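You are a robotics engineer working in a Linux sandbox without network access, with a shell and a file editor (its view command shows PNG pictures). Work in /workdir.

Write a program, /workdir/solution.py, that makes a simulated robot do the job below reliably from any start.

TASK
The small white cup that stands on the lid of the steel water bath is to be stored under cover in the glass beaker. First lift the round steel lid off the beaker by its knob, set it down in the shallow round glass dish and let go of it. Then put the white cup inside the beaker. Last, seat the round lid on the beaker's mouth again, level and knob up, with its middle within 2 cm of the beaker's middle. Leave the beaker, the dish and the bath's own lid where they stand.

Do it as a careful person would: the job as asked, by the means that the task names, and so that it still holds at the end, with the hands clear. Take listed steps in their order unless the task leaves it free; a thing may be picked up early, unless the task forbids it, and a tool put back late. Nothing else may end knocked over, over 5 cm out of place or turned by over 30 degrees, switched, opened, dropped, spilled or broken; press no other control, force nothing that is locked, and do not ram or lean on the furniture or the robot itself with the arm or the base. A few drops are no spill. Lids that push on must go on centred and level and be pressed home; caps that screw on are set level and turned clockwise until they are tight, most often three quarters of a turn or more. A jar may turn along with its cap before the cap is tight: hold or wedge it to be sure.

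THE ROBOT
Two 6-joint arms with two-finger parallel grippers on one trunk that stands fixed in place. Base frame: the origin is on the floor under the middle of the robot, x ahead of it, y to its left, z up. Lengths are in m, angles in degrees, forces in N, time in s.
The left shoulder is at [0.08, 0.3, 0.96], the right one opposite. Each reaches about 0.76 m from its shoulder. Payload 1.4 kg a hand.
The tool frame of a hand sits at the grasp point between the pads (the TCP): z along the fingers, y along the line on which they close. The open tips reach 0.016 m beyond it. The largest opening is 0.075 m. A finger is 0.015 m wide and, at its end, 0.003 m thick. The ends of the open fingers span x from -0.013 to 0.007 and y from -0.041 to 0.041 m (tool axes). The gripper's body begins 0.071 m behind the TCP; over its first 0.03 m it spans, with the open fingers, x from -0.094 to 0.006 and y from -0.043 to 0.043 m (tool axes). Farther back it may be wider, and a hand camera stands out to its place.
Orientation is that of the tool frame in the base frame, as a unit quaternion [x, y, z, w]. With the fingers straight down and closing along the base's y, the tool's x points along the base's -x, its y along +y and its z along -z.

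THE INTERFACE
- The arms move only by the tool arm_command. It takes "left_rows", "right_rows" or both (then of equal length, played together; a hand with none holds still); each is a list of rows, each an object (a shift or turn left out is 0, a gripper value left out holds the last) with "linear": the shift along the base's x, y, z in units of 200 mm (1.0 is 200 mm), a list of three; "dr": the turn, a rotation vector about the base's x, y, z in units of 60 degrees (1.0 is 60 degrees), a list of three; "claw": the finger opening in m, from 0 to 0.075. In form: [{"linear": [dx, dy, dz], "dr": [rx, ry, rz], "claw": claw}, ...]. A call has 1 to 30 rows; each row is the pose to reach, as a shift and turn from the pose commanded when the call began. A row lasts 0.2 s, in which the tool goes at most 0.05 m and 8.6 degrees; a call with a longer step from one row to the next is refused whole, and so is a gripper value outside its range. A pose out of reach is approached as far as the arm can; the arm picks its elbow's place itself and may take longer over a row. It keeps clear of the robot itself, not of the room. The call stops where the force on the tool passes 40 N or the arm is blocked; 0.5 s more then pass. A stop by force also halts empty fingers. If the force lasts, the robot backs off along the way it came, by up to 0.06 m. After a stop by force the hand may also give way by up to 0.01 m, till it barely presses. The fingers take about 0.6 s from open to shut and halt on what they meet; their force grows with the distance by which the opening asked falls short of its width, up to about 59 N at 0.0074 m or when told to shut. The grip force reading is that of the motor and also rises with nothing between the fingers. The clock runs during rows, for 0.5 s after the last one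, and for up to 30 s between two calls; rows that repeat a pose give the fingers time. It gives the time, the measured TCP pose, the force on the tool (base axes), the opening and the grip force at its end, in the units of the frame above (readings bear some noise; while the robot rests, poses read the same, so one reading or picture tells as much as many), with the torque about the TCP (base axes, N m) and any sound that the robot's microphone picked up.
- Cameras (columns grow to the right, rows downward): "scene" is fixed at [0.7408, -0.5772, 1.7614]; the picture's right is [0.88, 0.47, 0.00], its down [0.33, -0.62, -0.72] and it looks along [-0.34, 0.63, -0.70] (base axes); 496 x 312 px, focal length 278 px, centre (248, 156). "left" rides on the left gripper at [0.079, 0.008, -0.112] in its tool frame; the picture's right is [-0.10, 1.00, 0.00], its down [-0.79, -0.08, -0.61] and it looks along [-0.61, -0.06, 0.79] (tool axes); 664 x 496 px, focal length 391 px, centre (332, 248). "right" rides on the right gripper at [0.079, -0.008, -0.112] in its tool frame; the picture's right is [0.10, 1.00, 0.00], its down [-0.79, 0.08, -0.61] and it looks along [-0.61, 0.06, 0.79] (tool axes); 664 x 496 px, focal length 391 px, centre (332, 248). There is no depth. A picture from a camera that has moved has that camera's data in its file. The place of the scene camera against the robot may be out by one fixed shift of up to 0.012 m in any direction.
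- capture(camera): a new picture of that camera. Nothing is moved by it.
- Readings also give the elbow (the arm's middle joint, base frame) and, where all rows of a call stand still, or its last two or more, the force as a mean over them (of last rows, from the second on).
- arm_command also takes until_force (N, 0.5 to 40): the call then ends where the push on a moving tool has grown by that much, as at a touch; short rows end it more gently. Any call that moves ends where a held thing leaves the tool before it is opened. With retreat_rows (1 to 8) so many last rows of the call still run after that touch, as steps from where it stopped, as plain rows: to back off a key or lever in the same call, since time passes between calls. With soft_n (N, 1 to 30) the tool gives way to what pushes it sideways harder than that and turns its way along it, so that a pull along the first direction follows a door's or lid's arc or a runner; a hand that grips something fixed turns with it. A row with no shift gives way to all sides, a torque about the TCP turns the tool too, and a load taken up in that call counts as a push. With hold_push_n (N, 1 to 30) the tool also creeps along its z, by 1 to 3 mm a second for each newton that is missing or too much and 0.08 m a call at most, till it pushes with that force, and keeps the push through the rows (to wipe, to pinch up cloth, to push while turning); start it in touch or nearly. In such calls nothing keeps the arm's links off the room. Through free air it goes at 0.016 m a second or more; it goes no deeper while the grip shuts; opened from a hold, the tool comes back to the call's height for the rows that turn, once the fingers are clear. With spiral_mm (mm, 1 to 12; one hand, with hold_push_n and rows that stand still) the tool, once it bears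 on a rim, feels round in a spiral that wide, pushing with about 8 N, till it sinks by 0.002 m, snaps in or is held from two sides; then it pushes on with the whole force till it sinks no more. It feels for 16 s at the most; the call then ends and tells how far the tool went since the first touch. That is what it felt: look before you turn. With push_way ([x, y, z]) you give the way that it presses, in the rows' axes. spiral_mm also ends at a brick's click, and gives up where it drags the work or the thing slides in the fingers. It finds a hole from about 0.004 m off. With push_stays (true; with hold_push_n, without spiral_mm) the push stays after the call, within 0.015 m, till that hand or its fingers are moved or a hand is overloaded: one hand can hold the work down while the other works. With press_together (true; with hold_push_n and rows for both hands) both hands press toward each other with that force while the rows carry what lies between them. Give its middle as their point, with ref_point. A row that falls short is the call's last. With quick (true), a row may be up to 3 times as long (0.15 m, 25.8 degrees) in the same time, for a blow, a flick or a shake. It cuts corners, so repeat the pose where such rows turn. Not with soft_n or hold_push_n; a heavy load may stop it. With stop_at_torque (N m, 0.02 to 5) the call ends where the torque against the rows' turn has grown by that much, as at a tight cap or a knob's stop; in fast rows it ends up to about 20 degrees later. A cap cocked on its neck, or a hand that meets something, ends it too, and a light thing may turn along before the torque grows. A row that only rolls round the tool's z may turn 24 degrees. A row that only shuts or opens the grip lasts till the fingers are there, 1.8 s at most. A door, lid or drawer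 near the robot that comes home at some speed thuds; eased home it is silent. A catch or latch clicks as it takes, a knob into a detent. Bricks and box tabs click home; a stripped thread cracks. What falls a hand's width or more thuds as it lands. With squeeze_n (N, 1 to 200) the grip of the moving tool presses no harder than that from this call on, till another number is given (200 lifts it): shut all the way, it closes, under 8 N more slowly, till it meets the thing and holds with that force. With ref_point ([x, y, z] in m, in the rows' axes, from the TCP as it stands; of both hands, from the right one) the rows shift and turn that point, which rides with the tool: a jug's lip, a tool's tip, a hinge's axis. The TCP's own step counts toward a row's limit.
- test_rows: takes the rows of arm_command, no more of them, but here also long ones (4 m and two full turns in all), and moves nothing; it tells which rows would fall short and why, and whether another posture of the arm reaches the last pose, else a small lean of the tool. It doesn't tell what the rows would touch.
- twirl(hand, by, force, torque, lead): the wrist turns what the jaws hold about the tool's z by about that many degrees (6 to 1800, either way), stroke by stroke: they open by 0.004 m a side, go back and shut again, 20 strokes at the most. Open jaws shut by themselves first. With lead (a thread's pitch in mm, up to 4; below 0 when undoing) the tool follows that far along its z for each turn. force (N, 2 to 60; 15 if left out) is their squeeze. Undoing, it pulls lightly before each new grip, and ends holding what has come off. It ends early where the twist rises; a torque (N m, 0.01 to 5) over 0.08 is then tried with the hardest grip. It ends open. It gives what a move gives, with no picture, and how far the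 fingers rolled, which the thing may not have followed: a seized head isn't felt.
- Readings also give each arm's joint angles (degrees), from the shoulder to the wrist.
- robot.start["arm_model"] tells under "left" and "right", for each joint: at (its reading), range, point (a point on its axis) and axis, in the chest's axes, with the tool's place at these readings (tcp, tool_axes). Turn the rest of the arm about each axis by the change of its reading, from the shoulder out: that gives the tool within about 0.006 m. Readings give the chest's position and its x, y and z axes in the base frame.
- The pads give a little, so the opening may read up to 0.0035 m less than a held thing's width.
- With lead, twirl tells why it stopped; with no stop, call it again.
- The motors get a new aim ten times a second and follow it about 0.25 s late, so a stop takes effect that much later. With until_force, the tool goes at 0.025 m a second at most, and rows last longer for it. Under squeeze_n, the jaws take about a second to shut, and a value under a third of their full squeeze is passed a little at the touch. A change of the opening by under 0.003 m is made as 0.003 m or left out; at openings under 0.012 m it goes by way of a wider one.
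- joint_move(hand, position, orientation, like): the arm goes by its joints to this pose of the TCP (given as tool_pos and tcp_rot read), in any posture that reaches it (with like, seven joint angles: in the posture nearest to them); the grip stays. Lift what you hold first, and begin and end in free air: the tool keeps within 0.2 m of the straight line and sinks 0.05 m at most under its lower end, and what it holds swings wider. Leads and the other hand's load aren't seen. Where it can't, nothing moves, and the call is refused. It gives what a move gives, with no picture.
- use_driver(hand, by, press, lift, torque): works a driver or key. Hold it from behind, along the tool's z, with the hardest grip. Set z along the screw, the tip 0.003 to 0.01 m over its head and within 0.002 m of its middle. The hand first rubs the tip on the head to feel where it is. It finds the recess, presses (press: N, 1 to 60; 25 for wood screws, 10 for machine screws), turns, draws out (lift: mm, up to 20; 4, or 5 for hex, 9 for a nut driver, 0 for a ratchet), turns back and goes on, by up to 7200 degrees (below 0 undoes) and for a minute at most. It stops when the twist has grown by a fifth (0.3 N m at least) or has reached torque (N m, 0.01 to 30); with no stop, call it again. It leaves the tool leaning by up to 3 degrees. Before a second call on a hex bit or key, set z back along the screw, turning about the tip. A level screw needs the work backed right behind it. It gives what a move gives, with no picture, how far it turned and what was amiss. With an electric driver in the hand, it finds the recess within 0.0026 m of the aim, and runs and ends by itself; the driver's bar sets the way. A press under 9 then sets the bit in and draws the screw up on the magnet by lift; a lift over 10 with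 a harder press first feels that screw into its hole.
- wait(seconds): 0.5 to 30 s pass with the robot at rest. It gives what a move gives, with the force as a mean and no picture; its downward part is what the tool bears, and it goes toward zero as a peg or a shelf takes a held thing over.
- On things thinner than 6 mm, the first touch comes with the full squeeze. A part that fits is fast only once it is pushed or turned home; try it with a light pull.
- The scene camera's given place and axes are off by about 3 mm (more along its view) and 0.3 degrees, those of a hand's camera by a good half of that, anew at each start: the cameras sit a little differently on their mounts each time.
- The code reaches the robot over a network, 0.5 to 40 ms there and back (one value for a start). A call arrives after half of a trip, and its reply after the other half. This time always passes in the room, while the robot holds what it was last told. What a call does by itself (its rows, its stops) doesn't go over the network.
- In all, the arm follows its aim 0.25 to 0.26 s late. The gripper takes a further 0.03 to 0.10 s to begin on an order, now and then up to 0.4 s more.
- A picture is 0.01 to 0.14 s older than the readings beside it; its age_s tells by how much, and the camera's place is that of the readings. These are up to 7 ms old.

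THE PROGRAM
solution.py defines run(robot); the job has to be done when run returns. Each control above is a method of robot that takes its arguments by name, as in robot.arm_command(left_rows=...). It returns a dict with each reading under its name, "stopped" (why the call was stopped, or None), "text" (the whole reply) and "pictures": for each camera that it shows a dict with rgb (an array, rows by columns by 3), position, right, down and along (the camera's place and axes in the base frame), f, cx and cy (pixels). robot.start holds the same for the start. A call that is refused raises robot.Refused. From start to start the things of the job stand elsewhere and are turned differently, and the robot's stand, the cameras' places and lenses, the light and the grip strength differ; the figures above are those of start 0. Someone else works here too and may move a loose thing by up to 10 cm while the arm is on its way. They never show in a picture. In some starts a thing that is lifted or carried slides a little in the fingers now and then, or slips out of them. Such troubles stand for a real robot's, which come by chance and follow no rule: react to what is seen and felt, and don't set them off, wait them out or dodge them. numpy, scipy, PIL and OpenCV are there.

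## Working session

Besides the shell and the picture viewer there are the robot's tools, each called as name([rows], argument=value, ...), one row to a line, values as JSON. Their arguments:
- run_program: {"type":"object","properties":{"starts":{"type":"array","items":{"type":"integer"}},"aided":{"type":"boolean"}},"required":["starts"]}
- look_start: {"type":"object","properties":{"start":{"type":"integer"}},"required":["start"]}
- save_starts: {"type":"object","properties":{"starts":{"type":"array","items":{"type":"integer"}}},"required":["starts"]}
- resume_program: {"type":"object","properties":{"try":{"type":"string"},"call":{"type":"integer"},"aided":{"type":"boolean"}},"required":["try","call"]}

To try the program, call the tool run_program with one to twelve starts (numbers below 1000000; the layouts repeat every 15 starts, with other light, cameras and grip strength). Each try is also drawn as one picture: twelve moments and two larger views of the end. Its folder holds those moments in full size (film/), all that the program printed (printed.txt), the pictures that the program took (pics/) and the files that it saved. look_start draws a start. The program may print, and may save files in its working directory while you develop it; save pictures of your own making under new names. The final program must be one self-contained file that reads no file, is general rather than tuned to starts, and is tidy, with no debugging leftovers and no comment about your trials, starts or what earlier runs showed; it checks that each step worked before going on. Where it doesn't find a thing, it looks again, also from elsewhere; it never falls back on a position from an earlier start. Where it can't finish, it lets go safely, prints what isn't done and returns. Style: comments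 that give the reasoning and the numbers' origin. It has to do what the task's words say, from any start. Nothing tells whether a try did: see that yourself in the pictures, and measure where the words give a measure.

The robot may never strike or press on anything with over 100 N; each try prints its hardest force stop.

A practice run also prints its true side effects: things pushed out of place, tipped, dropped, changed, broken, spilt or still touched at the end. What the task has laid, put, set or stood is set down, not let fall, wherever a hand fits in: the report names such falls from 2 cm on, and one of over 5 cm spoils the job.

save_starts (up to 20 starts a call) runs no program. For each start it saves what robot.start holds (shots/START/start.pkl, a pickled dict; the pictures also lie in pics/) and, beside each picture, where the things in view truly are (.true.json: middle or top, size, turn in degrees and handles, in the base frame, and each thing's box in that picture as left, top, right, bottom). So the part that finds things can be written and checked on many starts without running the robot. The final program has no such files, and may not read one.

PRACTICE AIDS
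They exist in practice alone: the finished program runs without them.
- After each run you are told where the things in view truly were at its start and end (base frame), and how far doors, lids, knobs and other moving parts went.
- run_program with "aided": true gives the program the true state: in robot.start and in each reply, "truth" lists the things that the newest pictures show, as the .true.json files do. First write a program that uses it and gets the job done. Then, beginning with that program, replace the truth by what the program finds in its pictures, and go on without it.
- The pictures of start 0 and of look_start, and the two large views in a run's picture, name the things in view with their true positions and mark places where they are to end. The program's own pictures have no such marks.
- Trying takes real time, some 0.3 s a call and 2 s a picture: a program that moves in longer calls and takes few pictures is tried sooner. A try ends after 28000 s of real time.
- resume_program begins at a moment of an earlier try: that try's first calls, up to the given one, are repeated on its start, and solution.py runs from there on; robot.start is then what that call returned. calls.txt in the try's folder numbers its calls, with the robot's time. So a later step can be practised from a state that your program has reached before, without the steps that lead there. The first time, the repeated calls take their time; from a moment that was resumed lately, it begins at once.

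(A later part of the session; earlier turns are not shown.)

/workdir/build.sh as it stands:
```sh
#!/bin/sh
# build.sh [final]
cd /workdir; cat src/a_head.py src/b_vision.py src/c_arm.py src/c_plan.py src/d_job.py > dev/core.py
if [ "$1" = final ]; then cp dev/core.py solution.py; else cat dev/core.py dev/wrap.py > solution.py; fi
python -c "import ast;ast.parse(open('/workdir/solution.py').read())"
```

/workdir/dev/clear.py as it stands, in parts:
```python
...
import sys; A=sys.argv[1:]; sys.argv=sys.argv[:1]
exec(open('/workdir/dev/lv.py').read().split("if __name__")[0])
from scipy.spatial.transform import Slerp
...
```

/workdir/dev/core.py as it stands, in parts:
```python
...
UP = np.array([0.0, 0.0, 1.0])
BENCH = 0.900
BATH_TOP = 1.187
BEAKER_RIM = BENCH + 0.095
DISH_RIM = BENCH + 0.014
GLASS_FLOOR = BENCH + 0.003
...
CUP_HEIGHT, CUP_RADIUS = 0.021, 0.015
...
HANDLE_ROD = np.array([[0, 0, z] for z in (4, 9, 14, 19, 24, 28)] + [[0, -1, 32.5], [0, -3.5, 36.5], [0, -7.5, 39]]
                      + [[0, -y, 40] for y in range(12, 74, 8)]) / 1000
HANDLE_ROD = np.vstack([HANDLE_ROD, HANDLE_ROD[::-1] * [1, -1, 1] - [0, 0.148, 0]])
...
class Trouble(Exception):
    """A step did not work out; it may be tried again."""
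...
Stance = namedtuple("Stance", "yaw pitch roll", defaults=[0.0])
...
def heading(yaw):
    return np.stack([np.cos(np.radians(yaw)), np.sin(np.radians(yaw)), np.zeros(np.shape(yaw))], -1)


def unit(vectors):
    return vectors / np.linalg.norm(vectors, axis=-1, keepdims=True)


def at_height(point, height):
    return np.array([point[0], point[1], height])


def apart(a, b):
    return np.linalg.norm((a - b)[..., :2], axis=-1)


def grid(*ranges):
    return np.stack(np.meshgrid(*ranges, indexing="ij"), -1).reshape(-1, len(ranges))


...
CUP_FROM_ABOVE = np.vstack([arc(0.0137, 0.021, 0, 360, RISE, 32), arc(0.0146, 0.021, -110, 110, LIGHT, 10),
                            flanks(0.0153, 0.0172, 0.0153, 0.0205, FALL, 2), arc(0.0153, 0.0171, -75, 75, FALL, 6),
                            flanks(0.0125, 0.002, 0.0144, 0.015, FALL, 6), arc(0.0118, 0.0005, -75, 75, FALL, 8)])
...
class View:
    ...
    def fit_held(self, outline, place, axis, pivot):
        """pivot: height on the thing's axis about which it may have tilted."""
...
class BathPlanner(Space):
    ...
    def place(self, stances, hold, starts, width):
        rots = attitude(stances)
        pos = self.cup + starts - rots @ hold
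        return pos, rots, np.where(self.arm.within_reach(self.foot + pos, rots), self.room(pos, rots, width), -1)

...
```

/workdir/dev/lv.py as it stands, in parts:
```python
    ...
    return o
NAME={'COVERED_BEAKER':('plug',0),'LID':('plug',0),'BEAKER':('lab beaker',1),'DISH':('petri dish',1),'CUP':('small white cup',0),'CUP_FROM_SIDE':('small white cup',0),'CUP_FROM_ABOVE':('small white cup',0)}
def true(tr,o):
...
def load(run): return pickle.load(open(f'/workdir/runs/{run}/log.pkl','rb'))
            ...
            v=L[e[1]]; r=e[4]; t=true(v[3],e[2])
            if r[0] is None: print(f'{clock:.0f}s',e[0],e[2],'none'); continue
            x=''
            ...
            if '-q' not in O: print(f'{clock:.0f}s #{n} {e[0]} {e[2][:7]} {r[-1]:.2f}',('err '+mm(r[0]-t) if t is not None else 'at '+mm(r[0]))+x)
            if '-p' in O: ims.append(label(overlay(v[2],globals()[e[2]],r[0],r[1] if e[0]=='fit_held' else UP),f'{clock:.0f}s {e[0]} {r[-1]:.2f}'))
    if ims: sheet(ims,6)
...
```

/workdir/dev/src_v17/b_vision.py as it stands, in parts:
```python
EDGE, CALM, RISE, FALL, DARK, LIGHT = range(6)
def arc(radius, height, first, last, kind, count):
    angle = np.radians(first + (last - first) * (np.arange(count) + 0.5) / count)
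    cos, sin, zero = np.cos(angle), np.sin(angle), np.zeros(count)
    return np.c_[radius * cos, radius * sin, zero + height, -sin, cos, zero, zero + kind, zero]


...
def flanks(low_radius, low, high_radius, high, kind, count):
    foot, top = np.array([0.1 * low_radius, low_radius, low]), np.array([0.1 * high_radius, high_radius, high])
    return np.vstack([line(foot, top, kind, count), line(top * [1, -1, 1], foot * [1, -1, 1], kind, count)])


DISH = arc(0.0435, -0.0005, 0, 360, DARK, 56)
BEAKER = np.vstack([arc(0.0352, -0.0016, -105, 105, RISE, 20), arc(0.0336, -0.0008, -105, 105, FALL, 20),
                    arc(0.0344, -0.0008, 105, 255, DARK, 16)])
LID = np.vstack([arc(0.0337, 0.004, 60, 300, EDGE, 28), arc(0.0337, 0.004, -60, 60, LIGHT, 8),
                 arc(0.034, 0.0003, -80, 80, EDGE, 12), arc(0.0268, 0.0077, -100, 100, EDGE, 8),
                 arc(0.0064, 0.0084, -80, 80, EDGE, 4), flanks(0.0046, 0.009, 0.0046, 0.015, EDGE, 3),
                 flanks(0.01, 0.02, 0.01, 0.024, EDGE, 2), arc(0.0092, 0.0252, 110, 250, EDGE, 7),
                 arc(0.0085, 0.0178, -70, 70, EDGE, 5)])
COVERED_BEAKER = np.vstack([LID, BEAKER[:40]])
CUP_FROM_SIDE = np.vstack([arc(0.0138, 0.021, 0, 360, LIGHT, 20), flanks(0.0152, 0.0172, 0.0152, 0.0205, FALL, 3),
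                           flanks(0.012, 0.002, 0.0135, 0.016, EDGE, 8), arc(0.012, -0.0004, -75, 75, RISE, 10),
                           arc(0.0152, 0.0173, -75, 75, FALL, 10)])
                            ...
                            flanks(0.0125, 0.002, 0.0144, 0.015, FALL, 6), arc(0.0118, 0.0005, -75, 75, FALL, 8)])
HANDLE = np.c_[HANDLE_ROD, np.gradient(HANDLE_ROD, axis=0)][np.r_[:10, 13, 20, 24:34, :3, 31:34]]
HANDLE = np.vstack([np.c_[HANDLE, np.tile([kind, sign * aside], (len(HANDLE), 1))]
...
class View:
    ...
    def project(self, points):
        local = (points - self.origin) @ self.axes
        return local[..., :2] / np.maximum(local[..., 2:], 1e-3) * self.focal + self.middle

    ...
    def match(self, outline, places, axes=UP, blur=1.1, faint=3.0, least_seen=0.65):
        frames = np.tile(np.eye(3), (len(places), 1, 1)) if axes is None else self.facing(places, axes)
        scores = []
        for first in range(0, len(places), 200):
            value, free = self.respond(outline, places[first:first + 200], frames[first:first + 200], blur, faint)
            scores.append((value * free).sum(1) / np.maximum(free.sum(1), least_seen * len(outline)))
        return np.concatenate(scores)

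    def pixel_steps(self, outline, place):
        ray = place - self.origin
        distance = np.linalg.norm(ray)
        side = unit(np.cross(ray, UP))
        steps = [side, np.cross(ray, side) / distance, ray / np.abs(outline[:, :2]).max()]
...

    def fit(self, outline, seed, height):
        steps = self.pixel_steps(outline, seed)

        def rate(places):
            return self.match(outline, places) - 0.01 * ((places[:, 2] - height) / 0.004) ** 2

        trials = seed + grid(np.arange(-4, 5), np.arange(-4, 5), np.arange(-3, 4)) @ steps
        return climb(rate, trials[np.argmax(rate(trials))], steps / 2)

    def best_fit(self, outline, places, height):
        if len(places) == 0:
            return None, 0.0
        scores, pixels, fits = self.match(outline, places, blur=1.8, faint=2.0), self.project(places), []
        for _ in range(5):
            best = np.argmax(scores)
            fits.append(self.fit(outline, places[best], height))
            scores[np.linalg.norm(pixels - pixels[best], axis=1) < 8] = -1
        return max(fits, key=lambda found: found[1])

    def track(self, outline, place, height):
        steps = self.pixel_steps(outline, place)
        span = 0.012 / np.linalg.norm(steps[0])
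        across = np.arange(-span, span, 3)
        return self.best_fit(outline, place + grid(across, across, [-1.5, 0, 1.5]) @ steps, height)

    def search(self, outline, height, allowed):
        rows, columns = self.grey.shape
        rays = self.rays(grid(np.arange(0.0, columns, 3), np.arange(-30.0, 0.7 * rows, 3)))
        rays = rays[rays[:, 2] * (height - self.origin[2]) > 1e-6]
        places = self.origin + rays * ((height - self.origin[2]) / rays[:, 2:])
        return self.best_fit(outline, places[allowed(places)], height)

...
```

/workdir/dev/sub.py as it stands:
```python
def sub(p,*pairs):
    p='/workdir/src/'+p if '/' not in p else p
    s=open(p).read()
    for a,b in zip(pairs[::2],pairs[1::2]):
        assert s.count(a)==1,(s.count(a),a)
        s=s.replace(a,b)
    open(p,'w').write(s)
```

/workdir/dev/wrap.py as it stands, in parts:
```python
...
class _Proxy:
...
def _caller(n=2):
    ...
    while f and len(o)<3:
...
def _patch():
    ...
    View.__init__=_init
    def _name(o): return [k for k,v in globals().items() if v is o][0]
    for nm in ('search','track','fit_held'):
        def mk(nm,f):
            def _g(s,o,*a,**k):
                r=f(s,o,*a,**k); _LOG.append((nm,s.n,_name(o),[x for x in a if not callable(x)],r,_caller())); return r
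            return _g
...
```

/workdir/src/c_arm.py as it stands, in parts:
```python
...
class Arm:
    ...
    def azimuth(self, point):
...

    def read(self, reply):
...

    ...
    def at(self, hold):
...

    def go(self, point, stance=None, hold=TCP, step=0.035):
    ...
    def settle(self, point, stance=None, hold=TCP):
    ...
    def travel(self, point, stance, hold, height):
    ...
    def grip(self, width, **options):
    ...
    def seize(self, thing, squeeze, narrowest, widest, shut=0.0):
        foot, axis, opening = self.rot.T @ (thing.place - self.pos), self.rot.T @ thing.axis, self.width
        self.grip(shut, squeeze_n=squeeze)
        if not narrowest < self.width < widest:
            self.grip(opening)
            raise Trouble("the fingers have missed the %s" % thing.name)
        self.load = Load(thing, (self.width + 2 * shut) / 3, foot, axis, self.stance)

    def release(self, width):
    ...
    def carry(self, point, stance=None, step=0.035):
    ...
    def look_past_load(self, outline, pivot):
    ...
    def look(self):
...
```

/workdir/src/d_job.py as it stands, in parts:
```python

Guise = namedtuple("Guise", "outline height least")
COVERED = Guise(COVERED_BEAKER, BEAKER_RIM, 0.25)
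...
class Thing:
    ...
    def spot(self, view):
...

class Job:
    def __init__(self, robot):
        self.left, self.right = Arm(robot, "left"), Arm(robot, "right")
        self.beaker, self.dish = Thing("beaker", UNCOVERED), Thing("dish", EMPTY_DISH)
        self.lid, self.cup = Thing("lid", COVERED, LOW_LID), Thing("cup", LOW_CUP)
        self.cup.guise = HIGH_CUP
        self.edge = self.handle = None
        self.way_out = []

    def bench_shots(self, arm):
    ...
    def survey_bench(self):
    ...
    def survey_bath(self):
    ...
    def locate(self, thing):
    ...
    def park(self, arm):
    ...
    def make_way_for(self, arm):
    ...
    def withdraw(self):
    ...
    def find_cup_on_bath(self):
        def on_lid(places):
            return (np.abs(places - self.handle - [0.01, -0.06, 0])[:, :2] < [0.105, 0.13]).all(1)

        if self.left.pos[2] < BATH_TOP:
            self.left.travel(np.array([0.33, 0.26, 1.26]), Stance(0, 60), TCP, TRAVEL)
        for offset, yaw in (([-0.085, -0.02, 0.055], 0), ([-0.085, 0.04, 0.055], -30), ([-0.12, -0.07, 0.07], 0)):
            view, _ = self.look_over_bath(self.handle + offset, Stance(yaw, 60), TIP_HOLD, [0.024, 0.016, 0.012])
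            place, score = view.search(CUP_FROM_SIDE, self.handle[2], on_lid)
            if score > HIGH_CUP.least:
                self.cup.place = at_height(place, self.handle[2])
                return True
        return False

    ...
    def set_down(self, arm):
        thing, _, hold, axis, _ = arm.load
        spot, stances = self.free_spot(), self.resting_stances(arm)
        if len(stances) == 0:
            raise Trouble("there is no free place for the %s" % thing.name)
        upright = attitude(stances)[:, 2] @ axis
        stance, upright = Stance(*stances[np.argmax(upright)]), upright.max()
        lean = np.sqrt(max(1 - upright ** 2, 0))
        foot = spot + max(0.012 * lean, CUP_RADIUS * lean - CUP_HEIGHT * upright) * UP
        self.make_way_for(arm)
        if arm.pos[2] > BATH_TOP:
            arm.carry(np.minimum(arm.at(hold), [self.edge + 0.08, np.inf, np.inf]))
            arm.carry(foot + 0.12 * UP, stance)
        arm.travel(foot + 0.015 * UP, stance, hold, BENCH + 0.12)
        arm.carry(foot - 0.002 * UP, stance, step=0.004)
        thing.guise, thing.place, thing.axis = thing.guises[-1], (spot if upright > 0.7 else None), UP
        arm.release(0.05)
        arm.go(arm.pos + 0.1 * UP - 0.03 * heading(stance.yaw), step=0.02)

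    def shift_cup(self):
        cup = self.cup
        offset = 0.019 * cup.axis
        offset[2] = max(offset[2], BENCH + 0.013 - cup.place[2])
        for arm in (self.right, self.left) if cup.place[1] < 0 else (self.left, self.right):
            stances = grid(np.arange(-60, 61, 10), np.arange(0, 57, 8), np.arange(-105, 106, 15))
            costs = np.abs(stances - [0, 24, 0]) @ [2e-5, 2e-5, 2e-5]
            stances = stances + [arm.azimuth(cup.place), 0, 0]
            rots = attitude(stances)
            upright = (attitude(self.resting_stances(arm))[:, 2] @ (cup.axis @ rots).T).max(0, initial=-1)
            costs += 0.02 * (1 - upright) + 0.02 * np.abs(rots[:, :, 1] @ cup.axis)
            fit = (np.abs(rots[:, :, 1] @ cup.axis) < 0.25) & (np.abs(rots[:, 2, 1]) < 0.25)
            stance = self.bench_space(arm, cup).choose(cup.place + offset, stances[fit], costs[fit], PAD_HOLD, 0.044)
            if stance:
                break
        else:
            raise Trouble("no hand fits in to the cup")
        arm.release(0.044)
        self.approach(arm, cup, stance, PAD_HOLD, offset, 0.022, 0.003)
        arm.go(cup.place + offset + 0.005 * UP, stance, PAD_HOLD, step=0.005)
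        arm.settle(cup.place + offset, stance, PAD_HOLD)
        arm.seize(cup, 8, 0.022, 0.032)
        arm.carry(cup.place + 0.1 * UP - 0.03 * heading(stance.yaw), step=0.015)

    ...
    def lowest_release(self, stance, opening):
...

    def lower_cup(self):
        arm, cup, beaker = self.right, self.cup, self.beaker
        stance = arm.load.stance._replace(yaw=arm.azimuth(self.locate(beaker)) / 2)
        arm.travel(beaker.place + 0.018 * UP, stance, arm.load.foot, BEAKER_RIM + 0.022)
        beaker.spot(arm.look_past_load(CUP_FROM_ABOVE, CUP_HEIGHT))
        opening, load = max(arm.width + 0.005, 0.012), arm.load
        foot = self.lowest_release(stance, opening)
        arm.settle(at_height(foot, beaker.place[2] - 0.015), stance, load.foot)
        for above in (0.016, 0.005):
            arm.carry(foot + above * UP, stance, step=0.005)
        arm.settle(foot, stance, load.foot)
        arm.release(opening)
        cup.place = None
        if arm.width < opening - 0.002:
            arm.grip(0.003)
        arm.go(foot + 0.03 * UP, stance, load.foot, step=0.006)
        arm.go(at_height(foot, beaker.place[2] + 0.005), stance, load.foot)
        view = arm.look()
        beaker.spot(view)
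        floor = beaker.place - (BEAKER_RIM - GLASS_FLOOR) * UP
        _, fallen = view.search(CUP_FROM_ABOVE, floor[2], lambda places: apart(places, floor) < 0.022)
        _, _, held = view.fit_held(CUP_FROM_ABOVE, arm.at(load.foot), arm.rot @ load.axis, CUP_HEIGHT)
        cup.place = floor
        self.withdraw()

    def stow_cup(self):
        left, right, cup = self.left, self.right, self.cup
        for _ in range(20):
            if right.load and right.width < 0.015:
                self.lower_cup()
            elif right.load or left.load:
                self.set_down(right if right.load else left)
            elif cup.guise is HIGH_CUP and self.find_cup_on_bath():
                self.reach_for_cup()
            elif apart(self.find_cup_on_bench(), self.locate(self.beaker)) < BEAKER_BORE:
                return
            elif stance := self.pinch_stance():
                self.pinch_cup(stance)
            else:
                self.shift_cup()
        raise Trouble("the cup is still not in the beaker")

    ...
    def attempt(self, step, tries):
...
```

```bash
cd /workdir && cat dev/mk.sh; cat dev/x5.py | head -30; sed -n 90,99p runs/015_start8/calls.txt | cut -c1-160; python dev/lv.py 015_start8 125 140 -f >/dev/null; python - <<'E'
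import cv2
im=cv2.imread('/workdir/dev/b.png'); cv2.imwrite('/workdir/dev/a.png',cv2.resize(im[40:240,100:700],None,fx=2,fy=2,interpolation=cv2.INTER_CUBIC))
E
```

```text
#!/bin/sh
cd /workdir; ./build.sh; cat dev/core.py $1 dev/wrap.py > solution.py
def run(robot):
    job=Job(robot); rng=np.random.default_rng(0)
    for arm in (job.right,job.left): arm.go(np.array([min(arm.pos[0], 0.285), arm.pos[1], 1.03]))
    job.left.go(np.array([0.27, 0.3, 1.15]), Stance(0, 45))
    for arm,base,st in ((job.left,np.array([.56,.2,1.3]),Stance(-10,84,10)),(job.right,np.array([.37,-.2,1.08]),Stance(10,20))):
        if arm is job.left: arm.go(np.array([.33,.26,1.32]),Stance(0,70))
        arm.go(base,st); rot=attitude(arm.stance)
        E={}
        for k in range(36):
            trust=(1,.65,.35)[k%3]; p=base+rng.uniform(-.012,.012,3); e=[]
            arm.move(p,rot,.01); e.append(arm.pos-p)
            for i in range(3):
                if np.linalg.norm(e[-1])>.0015: arm.move(p,rot,.01,trust)
                e.append(arm.pos-p)
            E.setdefault(trust,[]).append(np.linalg.norm(e,axis=1)*1e3)
        for t,e in E.items(): print(arm.side,t,'rms',np.sqrt(np.mean(np.square(e),0)).round(1),'max',np.max(e,0).round(1))
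90 122.8 s arm_command
91 123.7 s arm_command
92 125.9 s arm_command
93 126.8 s arm_command
94 128.8 s arm_command
95 130.1 s arm_command
96 130.2 s capture
97 131.1 s arm_command
98 132.2 s arm_command
99 134.2 s arm_command
```

View /workdir/dev/a.png

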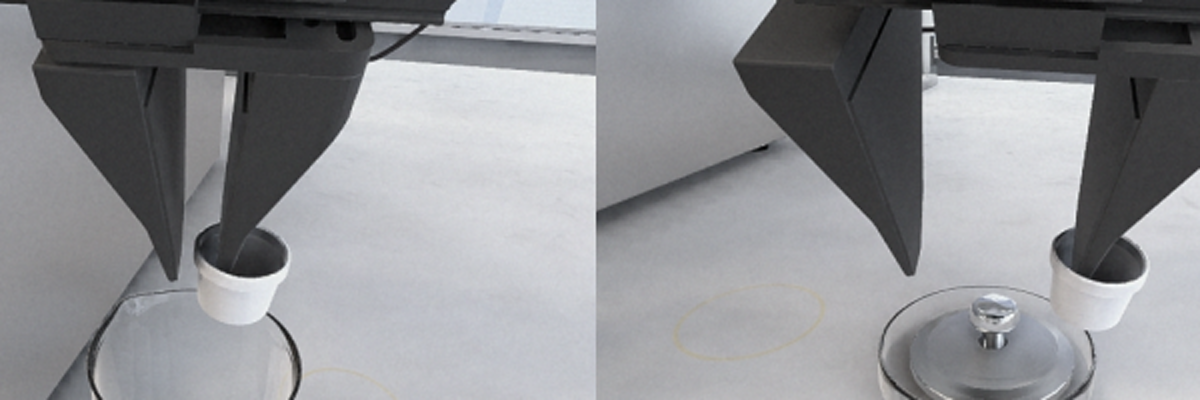

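```bash
cd /workdir && cat > solution.py <<'E'
def run(robot):
    for w in (0.016,0.02,0.024,0.028):
        r=robot.arm_command(right_rows=[{"claw":w}]); print(w,r["right_width"],r["right_gripper_force"])
        if r["right_width"]<w-0.002: break
    r=robot.arm_command(right_rows=[{"claw":0.01}]); print(r["right_width"],r["text"][-80:])
    robot.capture(camera="right")
    r=robot.arm_command(right_rows=[{"linear":[0,0,0.035*k]} for k in range(1,11)])
    robot.capture(camera="right")
E
```

```text
(no output)
```

resume_program(try="015_start8", call=93, aided=true)

```text
start 8: the program ran to its end; ended at 134 s after 8 calls; force stops 0; side effects: none; picture: runs/019_start8/film.png
truly, at the start (base frame, m): plug middle [0.519, -0.132, 1.008], turned -120.0 degrees; petri dish middle [0.579, -0.313, 0.907], turned -53.0 degrees; small white cup middle [0.619, 0.335, 1.198], turned -90.0 degrees; lab beaker middle [0.52, -0.13, 0.947], turned -120.0 degrees; air pump middle [0.483, 0.504, 0.949], turned -15.0 degrees; air pump knob middle [0.468, 0.503, 1.004], turned to 0.0 degrees (shut 0.0, open 270.0)
truly, at the end (base frame, m): plug middle [0.58, -0.315, 0.917], turned -131.0 degrees; petri dish middle [0.579, -0.313, 0.907], turned -53.0 degrees; lab beaker middle [0.523, -0.13, 0.947], turned -122.0 degrees; air pump knob middle [0.468, 0.503, 1.004], turned to 0.0 degrees (shut 0.0, open 270.0); steel bath lid middle [0.615, 0.16, 1.207], turned -90.0 degrees; air pump middle [0.483, 0.504, 0.949], turned -15.0 degrees; warming bath return hose middle [0.723, 0.03, 1.283]; rotameter valve middle [0.61, 0.403, 1.288], turned to 0.0 degrees (shut 0.0, open 270.0); warming bath cord middle [0.942, -0.183, 1.148]; warming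 bath switch middle [0.802, 0.154, 1.231], turned to 10.0 degrees (shut -10.0, open 10.0)
truly, parts that move: air pump knob turns from 0 (shut) to 270 (open) degrees: 0 at the start, 0 to 0 on the way, 0 at the end; rotameter valve turns from 0 (shut) to 270 (open) degrees: 0 at the start, 0 to 0 on the way, 0 at the end; upper boss thumb screw turns from 0 (shut) to 180 (open) degrees: -0 at the start, -0 to -0 on the way, -0 at the end; centre boss thumb screw turns from 0 (shut) to 180 (open) degrees: -0 at the start, -0 to -0 on the way, -0 at the end; upper boss wing screw turns from 0 (shut) to 180 (open) degrees: 0 at the start, 0 to 0 on the way, 0 at the end; lower boss thumb screw turns from 0 (shut) to 180 (open) degrees: -0 at the start, -0 to -0 on the way, -0 at the end; lower boss wing screw turns from 0 (shut) to 180 (open) degrees: 0 at the start, 0 to 0 on the way, 0 at the end; centre boss wing screw turns from 0 (shut) to 180 (open) degrees: 0 at the start, 0 to 0 on the way, 0 at the end
0.016 0.0161 0.0
0.02 0.0199 0.0
0.024 0.0227 0.0
0.028 0.0255 0.1
0.0105 , -0.0001, 0.96]
chest axes: [[1.0, 0.0, 0.0], [0.0, 1.0, 0.0], [0.0, 0.0, 1.0]]
```

```bash
cd /workdir && ls runs/019_start8/pics; python - <<'E'
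import cv2,glob,numpy as np
f=sorted(glob.glob('/workdir/runs/019_start8/pics/*right.png'))[-2:]
cv2.imwrite('/workdir/dev/a.png',np.hstack([cv2.imread(x)[::-1,::-1][60:460,120:560] for x in f]))
E
```

```text
121_right.json
121_right.png
124_right.json
124_right.png
```

View /workdir/dev/a.png

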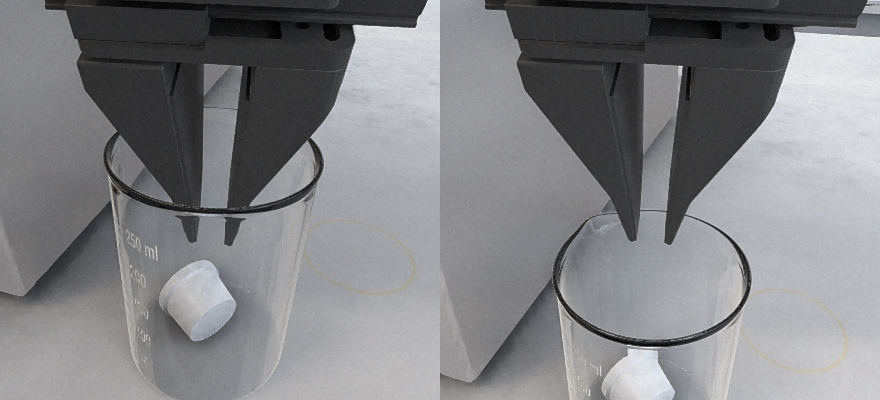

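```bash
cd /workdir && for r in runs/018*; do python dev/lv.py ${r#runs/} 100 | grep -A2 -E "track BEAKER" | grep -E "search CUP|fit_held CUP" | tr '\n' ' ' | cut -c1-200; echo; done; python - <<'E'
exec(open('dev/sub.py').read())
s=open('src/d_job.py').read()
a=s.index("    def lower_cup(self):"); b=s.index("    def stow_cup(self):")
s=s[:a]+'''    def open_in_beaker(self, widths):
        arm = self.right
        for width in widths:
            arm.release(width)
            if arm.width < width - 0.002:
                arm.grip(max(arm.width - 0.008, 0))
                break

    def lower_cup(self):
        arm, beaker = self.right, self.beaker
        stance = arm.load.stance._replace(yaw=arm.azimuth(self.locate(beaker)) / 2)
        arm.travel(beaker.place + 0.018 * UP, stance, arm.load.foot, BEAKER_RIM + 0.022)
        beaker.spot(arm.look_past_load(CUP_FROM_ABOVE, CUP_HEIGHT))
        opening, (cup, _, hold, axis, _) = max(arm.width + 0.005, 0.012), arm.load
        foot, rim = self.lowest_release(stance, opening), beaker.place[2]
        for steps in (1, 3, 5):
            arm.settle(at_height(foot, rim - 0.015), stance, hold)
            for above in (0.016, 0.005):
                arm.go(foot + above * UP, stance, hold, step=0.005)
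            arm.settle(foot, stance, hold)
            cup.place = beaker.place - (BEAKER_RIM - GLASS_FLOOR) * UP
            self.open_in_beaker(opening + 0.004 * np.arange(steps))
            arm.go(foot + 0.03 * UP, stance, hold, step=0.006)
            arm.go(at_height(foot, rim + 0.005), stance, hold)
            view = arm.look()
            beaker.spot(view)
            if view.fit_held(CUP_FROM_ABOVE, arm.at(hold), arm.rot @ axis, CUP_HEIGHT)[2] < 0.3:
                return self.withdraw()
        cup.place = None
        raise Trouble("the cup clings to a finger")

'''+s[b:]
open('src/d_job.py','w').write(s)
E
./build.sh
```

```text
133s #100 search CUP_FRO 0.51 err [2.1,-1.7,-1.9] 133s #100 fit_held CUP_FRO -0.06 err [-5.6,-10.2,103.4] tilt [ 1.3 -6.3] slid [-2.5,-2.0,7.6] 

147s #109 search CUP_FRO 0.54 err [-0.5,-0.5,-1.8] 147s #109 fit_held CUP_FRO -0.00 err [-3.4,-7.0,103.2] tilt [-8.1 -2.1] slid [1.0,-3.0,4.2] 

136s #103 search CUP_FRO 0.54 err [4.1,-0.9,-2.4] 136s #103 fit_held CUP_FRO -0.04 err [-0.7,-0.9,108.2] tilt [-10.1 -11.1] slid [1.6,-1.7,2.3] 

273s #192 search CUP_FRO 0.04 err [132.4,-298.3,4.1] 273s #192 fit_held CUP_FRO -0.05 err [144.4,-292.6,105.2] tilt [4.6 1.3] slid [-4.7,0.4,5.4] 

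133s #103 search CUP_FRO 0.52 err [2.2,-2.6,3.3] 133s #103 fit_held CUP_FRO -0.03 err [-8.4,-11.9,87.1] tilt [10.2 -3.6] slid [-5.7,-2.6,-5.8] 

132s #95 search CUP_FRO 0.54 err [-1.4,2.0,-0.5] 132s #95 fit_held CUP_FRO -0.05 err [-12.9,-6.1,94.3] tilt [14.5 -1.3] slid [-11.8,-0.6,-5.5] 
```

```bash
cd /workdir && python - <<'E'
exec(open('dev/sub.py').read())
sub('b_vision.py',
'''HANDLE = np.c_[HANDLE_ROD, np.gradient''','''CUP_ANY_WAY = np.vstack([arc(0.015, 0.021, 0, 360, EDGE, 24), arc(0.012, 0.0, 0, 360, EDGE, 20),
                         arc(0.0152, 0.0172, -90, 90, EDGE, 10), flanks(0.012, 0.002, 0.0138, 0.015, EDGE, 6)])
HANDLE = np.c_[HANDLE_ROD, np.gradient''',
'''    def fit(self, outline, seed, height):
        steps = self.pixel_steps(outline, seed)

        def rate(places):
            return self.match(outline, places) -''','''    def fit(self, guise, seed):
        outline, height, _, axis = guise
        steps = self.pixel_steps(outline, seed)

        def rate(places):
            return self.match(outline, places, axis) -''',
'''    def best_fit(self, outline, places, height):''','''    def best_fit(self, guise, places):''',
'''self.match(outline, places, blur=1.8, faint=2.0), self.project(places), []''','''self.match(guise.outline, places, guise.axis, 1.8, 2.0), self.project(places), []''',
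'self.fit(outline, places[best], height)','self.fit(guise, places[best])',
'''    def track(self, outline, place, height):
        steps = self.pixel_steps(outline, place)''','''    def track(self, guise, place):
        steps = self.pixel_steps(guise.outline, place)''',
'self.best_fit(outline, place + grid(across, across, [-1.5, 0, 1.5]) @ steps, height)','self.best_fit(guise, place + grid(across, across, [-1.5, 0, 1.5]) @ steps)',
'''    def search(self, outline, height, allowed):
        rows, columns = self.grey.shape
''','''    def search(self, guise, allowed):
        (rows, columns), height = self.grey.shape, guise.height
''',
'self.best_fit(outline, places[allowed(places)], height)','self.best_fit(guise, places[allowed(places)])')
s=open('src/d_job.py').read()
a=s.index("Guise = namedtuple"); b=s.index("class Job:")
s=s[:a]+'''Guise = namedtuple("Guise", "outline height least axis", defaults=[UP])
COVERED = Guise(COVERED_BEAKER, BEAKER_RIM, 0.25)
UNCOVERED = Guise(BEAKER, BEAKER_RIM, 0.3)
EMPTY_DISH = Guise(DISH, DISH_RIM, 0.22)
LOW_LID = Guise(LID, GLASS_FLOOR, 0.24)
HIGH_CUP = Guise(CUP_FROM_SIDE, BATH_TOP, 0.27)
LOW_CUP = Guise(CUP_FROM_ABOVE, BENCH, 0.3)
UPENDED_CUP = Guise(CUP_ANY_WAY, BENCH + CUP_HEIGHT, 0.3, -UP)
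LYING_CUPS = [Guise(CUP_ANY_WAY, BENCH + 0.0118, 0.3, unit(heading(yaw) + 0.186 * UP)) for yaw in range(0, 360, 15)]

PAD_HOLD = np.array([-0.001, 0.0, 0.0095])
TRAVEL = 1.055


class Thing:
    def __init__(self, name, *guises):
        self.name, self.guises, self.guise, self.place = name, guises, guises[0], None

    def spot(self, view):
        turned = [guise for guise in self.guises if guise is not self.guise and guise.outline is self.guise.outline
                  and guise.axis @ self.guise.axis > 0.8]
        fits = [(*view.track(guise, self.place), guise) for guise in [self.guise] + turned]
        place, score, guise = max(fits, key=lambda found: found[1])
        score += 0.05
        if score < guise.least + 0.1:
            wide = view.search(guise, lambda places: apart(places, self.place) < 0.13)
            place, score = max((place, score), wide, key=lambda found: found[1])
        if score < guise.least:
            self.place = None
            raise Trouble("the %s is not where it was" % self.name)
        moved, self.place, self.guise = np.linalg.norm(place - self.place), place, guise
        if moved > 0.025:
            raise Trouble("the %s has been moved" % self.name)
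        return moved

    def seek(self, views):
        def on_bench(places):
            return (places[:, 0] > 0.28) & (places[:, 0] < 0.75) & (np.abs(places[:, 1]) < 0.65)

        best = 0.0
        for view in views:
            for guise in self.guises:
                place, score = view.search(guise, on_bench)
                if score - guise.least > best:
                    best, self.guise, self.place = score - guise.least, guise, place
            if best > 0.1:
                break
        return best > 0


'''+s[b:]
s=s.replace("view.search(CUP_FROM_SIDE, self.handle[2], on_lid)","view.search(HIGH_CUP._replace(height=self.handle[2]), on_lid)")
s=s.replace('Thing("cup", LOW_CUP)','Thing("cup", LOW_CUP, UPENDED_CUP, *LYING_CUPS)')
s=s.replace("thing.guise, thing.place, thing.axis = thing.guises[-1], (spot if upright > 0.7 else None), UP","thing.guise, thing.place = LOW_CUP if thing is self.cup else LOW_LID, spot if upright > 0.7 else None")
s=s.replace("cup.axis","cup.guise.axis")
open('src/d_job.py','w').write(s)
sub('c_arm.py','thing.axis','thing.guise.axis')
sub('/workdir/dev/wrap.py',"""    def _name(o): return [k for k,v in globals().items() if v is o][0]""","""    def _name(o): return [k for k,v in globals().items() if v is getattr(o,'outline',o)][0]""",
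"_LOG.append((nm,s.n,_name(o),[x for x in a if not callable(x)],r,_caller()))","_LOG.append((nm,s.n,_name(o),[x for x in a if not callable(x)],r,_caller(),getattr(o,'axis',UP)))")
sub('/workdir/dev/lv.py',"r[1] if e[0]=='fit_held' else UP)","r[1] if e[0]=='fit_held' else e[6] if len(e)>6 else UP)",
"'CUP_FROM_ABOVE':('small white cup',0)}","'CUP_FROM_ABOVE':('small white cup',0),'CUP_ANY_WAY':('small white cup',0)}",
"            if r[0] is None: print","""            if e[2]=='CUP_ANY_WAY':
                if r[1]<max(x[4][1] for x in L if x[0]==e[0] and x[1]==e[1] and x[2]==e[2]): continue
                if t is not None: t=np.array(v[3]['small white cup']['centre'])-.0105*e[6]
                print('   axis',np.round(e[6],2).tolist(),'tilt',v[3].get('small white cup',{}).get('tilt'),end=' ')
            if r[0] is None: print""")
E
cat > dev/x6.py <<'E'
def run(robot):
    job=Job(robot); job.survey_bench(); job.survey_bath(); arm=job.left
    while not arm.load:
        job.find_cup_on_bath(); job.attempt(job.reach_for_cup,1); job.withdraw()
    rng=np.random.default_rng(int(job.lid.place[0]*1e6))
    hold=arm.load.foot; f=arm.at(hold); arm.carry(np.array([job.edge+.03,f[1],f[2]]))
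    arm.carry(np.array([job.edge+.02,.08,1.08]),Stance(-20,60))
    k=int(round(abs(job.lid.place[1])*1e3))%4
    st=[Stance(-20,10,0),Stance(-20,20,90),Stance(-20,70,112),Stance(-20,20,-100)][rng.integers(4)]
    print(st)
    arm.carry(np.array([job.edge+.04,.08,1.03]),st); arm.carry(np.array([job.edge+.06,.08,.96]),st); arm.release(.05)
    job.park(arm)
    for a in (job.right,job.left):
        job.make_way_for(a)
        for shot in job.bench_shots(a): a.view(shot)
    job.park(job.left)
    c=np.array(_TRUTH['small white cup']['centre']); print(_TRUTH['small white cup'])
    for st in (Stance(30,24,0),Stance(20,10,70),Stance(30,10,-70),Stance(10,48,0)):
        for up in (.055,.03):
            try:
                job.right.travel(c+up*UP-(up>.04)*.03*heading(st.yaw),st,PAD_HOLD,TRAVEL); job.right.look()
            except Trouble as t: print(t); break
        job.withdraw()
E
dev/mk.sh dev/x6.py
```

```text
(no output)
```

run_program(starts=[1,2,3,4,5], aided=true)

```text
start 1: the program crashed; ended at 137 s after 92 calls; force stops 0; side effects: none; picture: runs/020_start1/film.png
truly, at the start (base frame, m): plug middle [0.464, -0.189, 1.008], turned -140.0 degrees; petri dish middle [0.474, -0.405, 0.907], turned 120.0 degrees; small white cup middle [0.619, 0.335, 1.198], turned -90.0 degrees; lab beaker middle [0.465, -0.188, 0.947], turned -139.0 degrees; air pump middle [0.483, 0.504, 0.949], turned -15.0 degrees; air pump knob middle [0.468, 0.503, 1.004], turned to 0.0 degrees (shut 0.0, open 270.0); outer rig lead middle [0.384, 0.697, 0.781]; inner rig lead middle [0.387, 0.722, 0.779]
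truly, at the end (base frame, m): plug middle [0.464, -0.189, 1.008], turned -140.0 degrees; petri dish middle [0.474, -0.405, 0.907], turned 120.0 degrees; small white cup middle [0.437, 0.175, 0.911], turned 172.0 degrees; lab beaker middle [0.465, -0.188, 0.947], turned -139.0 degrees; steel bath lid middle [0.615, 0.16, 1.207], turned -90.0 degrees; air pump knob middle [0.468, 0.503, 1.004], turned to 0.0 degrees (shut 0.0, open 270.0); air pump middle [0.483, 0.504, 0.949], turned -15.0 degrees; rotameter valve middle [0.61, 0.403, 1.288], turned to 0.0 degrees (shut 0.0, open 270.0); warming bath return hose middle [0.723, 0.03, 1.283]
truly, parts that move: air pump knob turns from 0 (shut) to 270 (open) degrees: 0 at the start, 0 to 0 on the way, 0 at the end; rotameter valve turns from 0 (shut) to 270 (open) degrees: 0 at the start, 0 to 0 on the way, 0 at the end; centre boss thumb screw turns from 0 (shut) to 180 (open) degrees: -0 at the start, -0 to -0 on the way, -0 at the end; upper boss thumb screw turns from 0 (shut) to 180 (open) degrees: -0 at the start, -0 to -0 on the way, -0 at the end; lower boss thumb screw turns from 0 (shut) to 180 (open) degrees: -0 at the start, -0 to -0 on the way, -0 at the end; lower boss wing screw turns from 0 (shut) to 180 (open) degrees: 0 at the start, 0 to 0 on the way, 0 at the end; upper boss wing screw turns from 0 (shut) to 180 (open) degrees: 0 at the start, 0 to 0 on the way, 0 at the end; centre boss wing screw turns from 0 (shut) to 180 (open) degrees: 0 at the start, 0 to 0 on the way, 0 at the end
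Stance(yaw=-20, pitch=70, roll=112)
{'name': 'small white cup', 'centre': [0.448, 0.107, 0.911], 'size': [0.03, 0.029, 0.021], 'yaw': 170.0, 'tilt': 0, 'foot_top_z': [0.9, 0.921]}
Traceback (most recent call last):
  File "solution.py", line 1213, in run
    try: _run(_Proxy(robot))
         ~~~~^^^^^^^^^^^^^^^
  File "solution.py", line 1143, in run
    job.right.travel(c+up*UP-(up>.04)*.03*heading(st.yaw),st,PAD_HOLD,TRAVEL); job.right.look()
    ~~~~~~~~~~~~~~~~^^^^^^^^^^^^^^^^^^^^^^^^^^^^^^^^^^^^^^^^^^^^^^^^^^^^^^^^^
  File "solution.py", line 473, in travel
    self.go(point, stance, hold)
    ~~~~~~~^^^^^^^^^^^^^^^^^^^^^
  File "solution.py", line 451, in go
    self.move(point - rot @ hold, rot, step)
    ~~~~~~~~~^^^^^^^^^^^^^^^^^^^^^^^^^^^^^^^
  File "solution.py", line 1187, in _move
    try: m0(s,pos,rot,*a,**k)
         ~~^^^^^^^^^^^^^^^^^^
  File "solution.py", line 443, in move
    self.send(rows + rows[-1:])
    ~~~~~~~~~^^^^^^^^^^^^^^^^^^
  File "solution.py", line 412, in send
    reply = self.robot.arm_command(**{self.side + "_rows": rows}, **options)
  File "solution.py", line 1159, in g
    rep=f(**kw); s._n+=1; s._t(rep); _CLOCK[0]=rep.get('clock',_CLOCK[0])
Refused: row 8 steps farther than a row can; nothing moved

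start 2: the program crashed; ended at 152 s after 106 calls; force stops 0; side effects: none; picture: runs/020_start2/film.png
truly, at the start (base frame, m): plug middle [0.514, -0.16, 1.008], turned -122.0 degrees; petri dish middle [0.534, -0.368, 0.907], turned 72.0 degrees; small white cup middle [0.619, 0.335, 1.198], turned -90.0 degrees; lab beaker middle [0.515, -0.158, 0.947], turned -122.0 degrees; air pump middle [0.483, 0.504, 0.949], turned -15.0 degrees; air pump knob middle [0.468, 0.503, 1.004], turned to 0.0 degrees (shut 0.0, open 270.0); outer rig lead middle [0.384, 0.697, 0.781]
truly, at the end (base frame, m): plug middle [0.514, -0.16, 1.008], turned -122.0 degrees; petri dish middle [0.534, -0.368, 0.907], turned 72.0 degrees; small white cup middle [0.484, 0.132, 0.913], turned -136.0 degrees; lab beaker middle [0.515, -0.158, 0.947], turned -122.0 degrees; steel bath lid middle [0.615, 0.16, 1.207], turned -90.0 degrees; air pump middle [0.483, 0.504, 0.949], turned -15.0 degrees; warming bath return hose middle [0.723, 0.03, 1.283]; rotameter valve middle [0.61, 0.403, 1.288], turned to 0.0 degrees (shut 0.0, open 270.0)
truly, parts that move: air pump knob turns from 0 (shut) to 270 (open) degrees: 0 at the start, 0 to 0 on the way, 0 at the end; rotameter valve turns from 0 (shut) to 270 (open) degrees: 0 at the start, 0 to 0 on the way, 0 at the end; upper boss thumb screw turns from 0 (shut) to 180 (open) degrees: -0 at the start, -0 to -0 on the way, -0 at the end; centre boss thumb screw turns from 0 (shut) to 180 (open) degrees: -0 at the start, -0 to -0 on the way, -0 at the end; upper boss wing screw turns from 0 (shut) to 180 (open) degrees: 0 at the start, 0 to 0 on the way, 0 at the end; lower boss wing screw turns from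 0 (shut) to 180 (open) degrees: 0 at the start, 0 to 0 on the way, 0 at the end; centre boss wing screw turns from 0 (shut) to 180 (open) degrees: 0 at the start, 0 to 0 on the way, 0 at the end; lower boss thumb screw turns from 0 (shut) to 180 (open) degrees: -0 at the start, -0 to -0 on the way, -0 at the end
Trouble: something is in the left hand's way.
Stance(yaw=-20, pitch=70, roll=112)
{'name': 'small white cup', 'centre': [0.484, 0.132, 0.913], 'size': [0.03, 0.029, 0.021], 'yaw': -136.0, 'tilt': 82, 'foot_top_z': [0.892, 0.935]}
Traceback (most recent call last):
  File "solution.py", line 1213, in run
    try: _run(_Proxy(robot))
         ~~~~^^^^^^^^^^^^^^^
  File "solution.py", line 1143, in run
    job.right.travel(c+up*UP-(up>.04)*.03*heading(st.yaw),st,PAD_HOLD,TRAVEL); job.right.look()
    ~~~~~~~~~~~~~~~~^^^^^^^^^^^^^^^^^^^^^^^^^^^^^^^^^^^^^^^^^^^^^^^^^^^^^^^^^
  File "solution.py", line 472, in travel
    self.go(at_height(point, height), stance, hold)
    ~~~~~~~^^^^^^^^^^^^^^^^^^^^^^^^^^^^^^^^^^^^^^^^
  File "solution.py", line 451, in go
    self.move(point - rot @ hold, rot, step)
    ~~~~~~~~~^^^^^^^^^^^^^^^^^^^^^^^^^^^^^^^
  File "solution.py", line 1187, in _move
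    try: m0(s,pos,rot,*a,**k)
         ~~^^^^^^^^^^^^^^^^^^
  File "solution.py", line 443, in move
    self.send(rows + rows[-1:])
    ~~~~~~~~~^^^^^^^^^^^^^^^^^^
  File "solution.py", line 412, in send
    reply = self.robot.arm_command(**{self.side + "_rows": rows}, **options)
  File "solution.py", line 1159, in g
    rep=f(**kw); s._n+=1; s._t(rep); _CLOCK[0]=rep.get('clock',_CLOCK[0])
Refused: row 10 steps farther than a row can; nothing moved

start 3: the program crashed; ended at 136 s after 98 calls; force stops 0; side effects: none; picture: runs/020_start3/film.png
truly, at the start (base frame, m): plug middle [0.554, -0.229, 1.008], turned 95.0 degrees; petri dish middle [0.56, -0.372, 0.907], turned 5.0 degrees; small white cup middle [0.619, 0.335, 1.198], turned -90.0 degrees; lab beaker middle [0.554, -0.231, 0.947], turned 95.0 degrees; air pump middle [0.483, 0.504, 0.949], turned -15.0 degrees; air pump knob middle [0.468, 0.503, 1.004], turned to 0.0 degrees (shut 0.0, open 270.0); outer rig lead middle [0.384, 0.697, 0.781]; inner rig lead middle [0.387, 0.722, 0.779]
truly, at the end (base frame, m): plug middle [0.554, -0.229, 1.008], turned 95.0 degrees; petri dish middle [0.56, -0.372, 0.907], turned 5.0 degrees; small white cup middle [0.421, 0.07, 0.913], turned 171.0 degrees; lab beaker middle [0.554, -0.231, 0.947], turned 95.0 degrees; steel bath lid middle [0.615, 0.16, 1.207], turned -90.0 degrees; air pump knob middle [0.468, 0.503, 1.004], turned to 0.0 degrees (shut 0.0, open 270.0); air pump middle [0.483, 0.504, 0.949], turned -15.0 degrees; rotameter valve middle [0.61, 0.403, 1.288], turned to 0.0 degrees (shut 0.0, open 270.0); warming bath return hose middle [0.723, 0.03, 1.283]
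truly, parts that move: air pump knob turns from 0 (shut) to 270 (open) degrees: 0 at the start, 0 to 0 on the way, 0 at the end; rotameter valve turns from 0 (shut) to 270 (open) degrees: 0 at the start, 0 to 0 on the way, 0 at the end; centre boss thumb screw turns from 0 (shut) to 180 (open) degrees: -0 at the start, -0 to -0 on the way, -0 at the end; upper boss thumb screw turns from 0 (shut) to 180 (open) degrees: -0 at the start, -0 to -0 on the way, -0 at the end; lower boss wing screw turns from 0 (shut) to 180 (open) degrees: 0 at the start, 0 to 0 on the way, 0 at the end; upper boss wing screw turns from 0 (shut) to 180 (open) degrees: 0 at the start, 0 to 0 on the way, 0 at the end; centre boss wing screw turns from 0 (shut) to 180 (open) degrees: 0 at the start, 0 to 0 on the way, 0 at the end; warming bath switch turns from -10 (shut) to 10 (open) degrees: 10 at the start, 10 to 10 on the way, 10 at the end
Stance(yaw=-20, pitch=20, roll=90)
{'name': 'small white cup', 'centre': [0.421, 0.07, 0.913], 'size': [0.03, 0.029, 0.021], 'yaw': 171.0, 'tilt': 82, 'foot_top_z': [0.891, 0.936]}
Traceback (most recent call last):
  File "solution.py", line 1213, in run
    try: _run(_Proxy(robot))
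         ~~~~^^^^^^^^^^^^^^^
  File "solution.py", line 1143, in run
    job.right.travel(c+up*UP-(up>.04)*.03*heading(st.yaw),st,PAD_HOLD,TRAVEL); job.right.look()
    ~~~~~~~~~~~~~~~~^^^^^^^^^^^^^^^^^^^^^^^^^^^^^^^^^^^^^^^^^^^^^^^^^^^^^^^^^
  File "solution.py", line 473, in travel
    self.go(point, stance, hold)
    ~~~~~~~^^^^^^^^^^^^^^^^^^^^^
  File "solution.py", line 451, in go
    self.move(point - rot @ hold, rot, step)
    ~~~~~~~~~^^^^^^^^^^^^^^^^^^^^^^^^^^^^^^^
  File "solution.py", line 1187, in _move
    try: m0(s,pos,rot,*a,**k)
         ~~^^^^^^^^^^^^^^^^^^
  File "solution.py", line 443, in move
    self.send(rows + rows[-1:])
    ~~~~~~~~~^^^^^^^^^^^^^^^^^^
  File "solution.py", line 412, in send
    reply = self.robot.arm_command(**{self.side + "_rows": rows}, **options)
  File "solution.py", line 1159, in g
    rep=f(**kw); s._n+=1; s._t(rep); _CLOCK[0]=rep.get('clock',_CLOCK[0])
Refused: row 7 steps farther than a row can; nothing moved

start 4: the program ran to its end; ended at 148 s after 103 calls; force stops 0; side effects: none; picture: runs/020_start4/film.png
truly, at the start (base frame, m): plug middle [0.516, -0.089, 1.008], turned 9.0 degrees; petri dish middle [0.373, -0.208, 0.907], turned -36.0 degrees; small white cup middle [0.569, 0.385, 1.198], turned -90.0 degrees; lab beaker middle [0.514, -0.089, 0.947], turned 9.0 degrees; steel bath lid middle [0.565, 0.21, 1.207], turned -90.0 degrees; air pump middle [0.433, 0.554, 0.949], turned -15.0 degrees; rotameter valve middle [0.56, 0.453, 1.288], turned to 0.0 degrees (shut 0.0, open 270.0)
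truly, at the end (base frame, m): plug middle [0.516, -0.089, 1.008], turned 9.0 degrees; petri dish middle [0.373, -0.208, 0.907], turned -36.0 degrees; small white cup middle [0.372, 0.006, 0.911], turned 3.0 degrees; lab beaker middle [0.514, -0.089, 0.947], turned 9.0 degrees; steel bath lid middle [0.565, 0.21, 1.207], turned -90.0 degrees; rotameter valve middle [0.56, 0.453, 1.288], turned to 0.0 degrees (shut 0.0, open 270.0); air pump middle [0.433, 0.554, 0.949], turned -15.0 degrees; warming bath return hose middle [0.673, 0.08, 1.283]
truly, parts that move: rotameter valve turns from 0 (shut) to 270 (open) degrees: 0 at the start, 0 to 0 on the way, 0 at the end; air pump knob turns from 0 (shut) to 270 (open) degrees: 0 at the start, 0 to 0 on the way, 0 at the end; warming bath switch turns from -10 (shut) to 10 (open) degrees: 10 at the start, 10 to 10 on the way, 10 at the end; warming bath temperature knob turns from 0 (shut) to 270 (open) degrees: 98 at the start, 98 to 98 on the way, 98 at the end; centre boss thumb screw turns from 0 (shut) to 180 (open) degrees: -0 at the start, -0 to -0 on the way, -0 at the end; lower boss wing screw turns from 0 (shut) to 180 (open) degrees: 0 at the start, 0 to 0 on the way, 0 at the end; lower boss thumb screw turns from 0 (shut) to 180 (open) degrees: -0 at the start, -0 to -0 on the way, -0 at the end; centre boss wing screw turns from 0 (shut) to 180 (open) degrees: 0 at the start, 0 to 0 on the way, 0 at the end
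Stance(yaw=-20, pitch=20, roll=-100)
{'name': 'small white cup', 'centre': [0.372, 0.006, 0.911], 'size': [0.03, 0.029, 0.021], 'yaw': 3.0, 'tilt': 180, 'foot_top_z': [0.9, 0.921]}

start 5: the program crashed; ended at 54 s after 36 calls; force stops 0; side effects: weigh cup is still touched; picture: runs/020_start5/film.png
truly, at the start (base frame, m): plug middle [0.527, -0.103, 1.008], turned 127.0 degrees; petri dish middle [0.392, -0.236, 0.907], turned 23.0 degrees; small white cup middle [0.569, 0.435, 1.198], turned -90.0 degrees; lab beaker middle [0.528, -0.104, 0.947], turned 127.0 degrees; steel bath lid middle [0.565, 0.26, 1.207], turned -90.0 degrees; air pump middle [0.433, 0.604, 0.949], turned -15.0 degrees; rotameter valve middle [0.56, 0.503, 1.288], turned to 0.0 degrees (shut 0.0, open 270.0)
truly, at the end (base frame, m): plug middle [0.527, -0.103, 1.008], turned 127.0 degrees; petri dish middle [0.392, -0.236, 0.907], turned 23.0 degrees; small white cup middle [0.453, 0.454, 1.279], turned -91.0 degrees; lab beaker middle [0.528, -0.104, 0.947], turned 127.0 degrees; rotameter valve middle [0.56, 0.503, 1.288], turned to 0.0 degrees (shut 0.0, open 270.0); steel bath lid middle [0.565, 0.26, 1.207], turned -90.0 degrees; centre boss thumb screw middle [0.652, 0.588, 1.226], turned to -0.0 degrees (shut 0.0, open 180.0); upper boss thumb screw middle [0.652, 0.588, 1.369], turned to -0.0 degrees (shut 0.0, open 180.0); upper boss wing screw middle [0.673, 0.585, 1.401], turned to 0.0 degrees (shut 0.0, open 180.0); lower boss wing screw middle [0.673, 0.585, 1.151], turned to 0.0 degrees (shut 0.0, open 180.0); lower boss thumb screw middle [0.652, 0.588, 1.114], turned to -0.0 degrees (shut 0.0, open 180.0); beige supply hose middle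 [0.7, 0.587, 1.125]; air pump middle [0.433, 0.604, 0.949], turned -15.0 degrees; warming bath switch middle [0.752, 0.254, 1.231], turned to 10.0 degrees (shut -10.0, open 10.0); beige feed hose middle [0.548, 0.806, 1.414]; warming bath return hose middle [0.673, 0.13, 1.283]
truly, parts that move: rotameter valve turns from 0 (shut) to 270 (open) degrees: 0 at the start, 0 to 0 on the way, 0 at the end; warming bath switch turns from -10 (shut) to 10 (open) degrees: 10 at the start, 10 to 10 on the way, 10 at the end; centre boss thumb screw turns from 0 (shut) to 180 (open) degrees: -0 at the start, -0 to -0 on the way, -0 at the end; upper boss thumb screw turns from 0 (shut) to 180 (open) degrees: -0 at the start, -0 to -0 on the way, -0 at the end; lower boss wing screw turns from 0 (shut) to 180 (open) degrees: 0 at the start, 0 to 0 on the way, 0 at the end; lower boss thumb screw turns from 0 (shut) to 180 (open) degrees: -0 at the start, -0 to -0 on the way, -0 at the end; upper boss wing screw turns from 0 (shut) to 180 (open) degrees: 0 at the start, 0 to 0 on the way, 0 at the end; warming bath temperature knob turns from 0 (shut) to 270 (open) degrees: 98 at the start, 98 to 98 on the way, 98 at the end
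Traceback (most recent call last):
  File "solution.py", line 1213, in run
    try: _run(_Proxy(robot))
         ~~~~^^^^^^^^^^^^^^^
  File "solution.py", line 1128, in run
    hold=arm.load.foot; f=arm.at(hold); arm.carry(np.array([job.edge+.03,f[1],f[2]]))
                                        ~~~~~~~~~^^^^^^^^^^^^^^^^^^^^^^^^^^^^^^^^^^^^
  File "solution.py", line 491, in carry
    self.go(point, stance, self.load.foot, step)
    ~~~~~~~^^^^^^^^^^^^^^^^^^^^^^^^^^^^^^^^^^^^^
  File "solution.py", line 449, in go
    self.stance = self.reachable([point], stance or self.stance, hold)
                  ~~~~~~~~~~~~~~^^^^^^^^^^^^^^^^^^^^^^^^^^^^^^^^^^^^^^
  File "solution.py", line 398, in reachable
    raise Trouble("out of the %s arm's reach" % self.side)
<run_path>.Trouble: out of the left arm's reach
```

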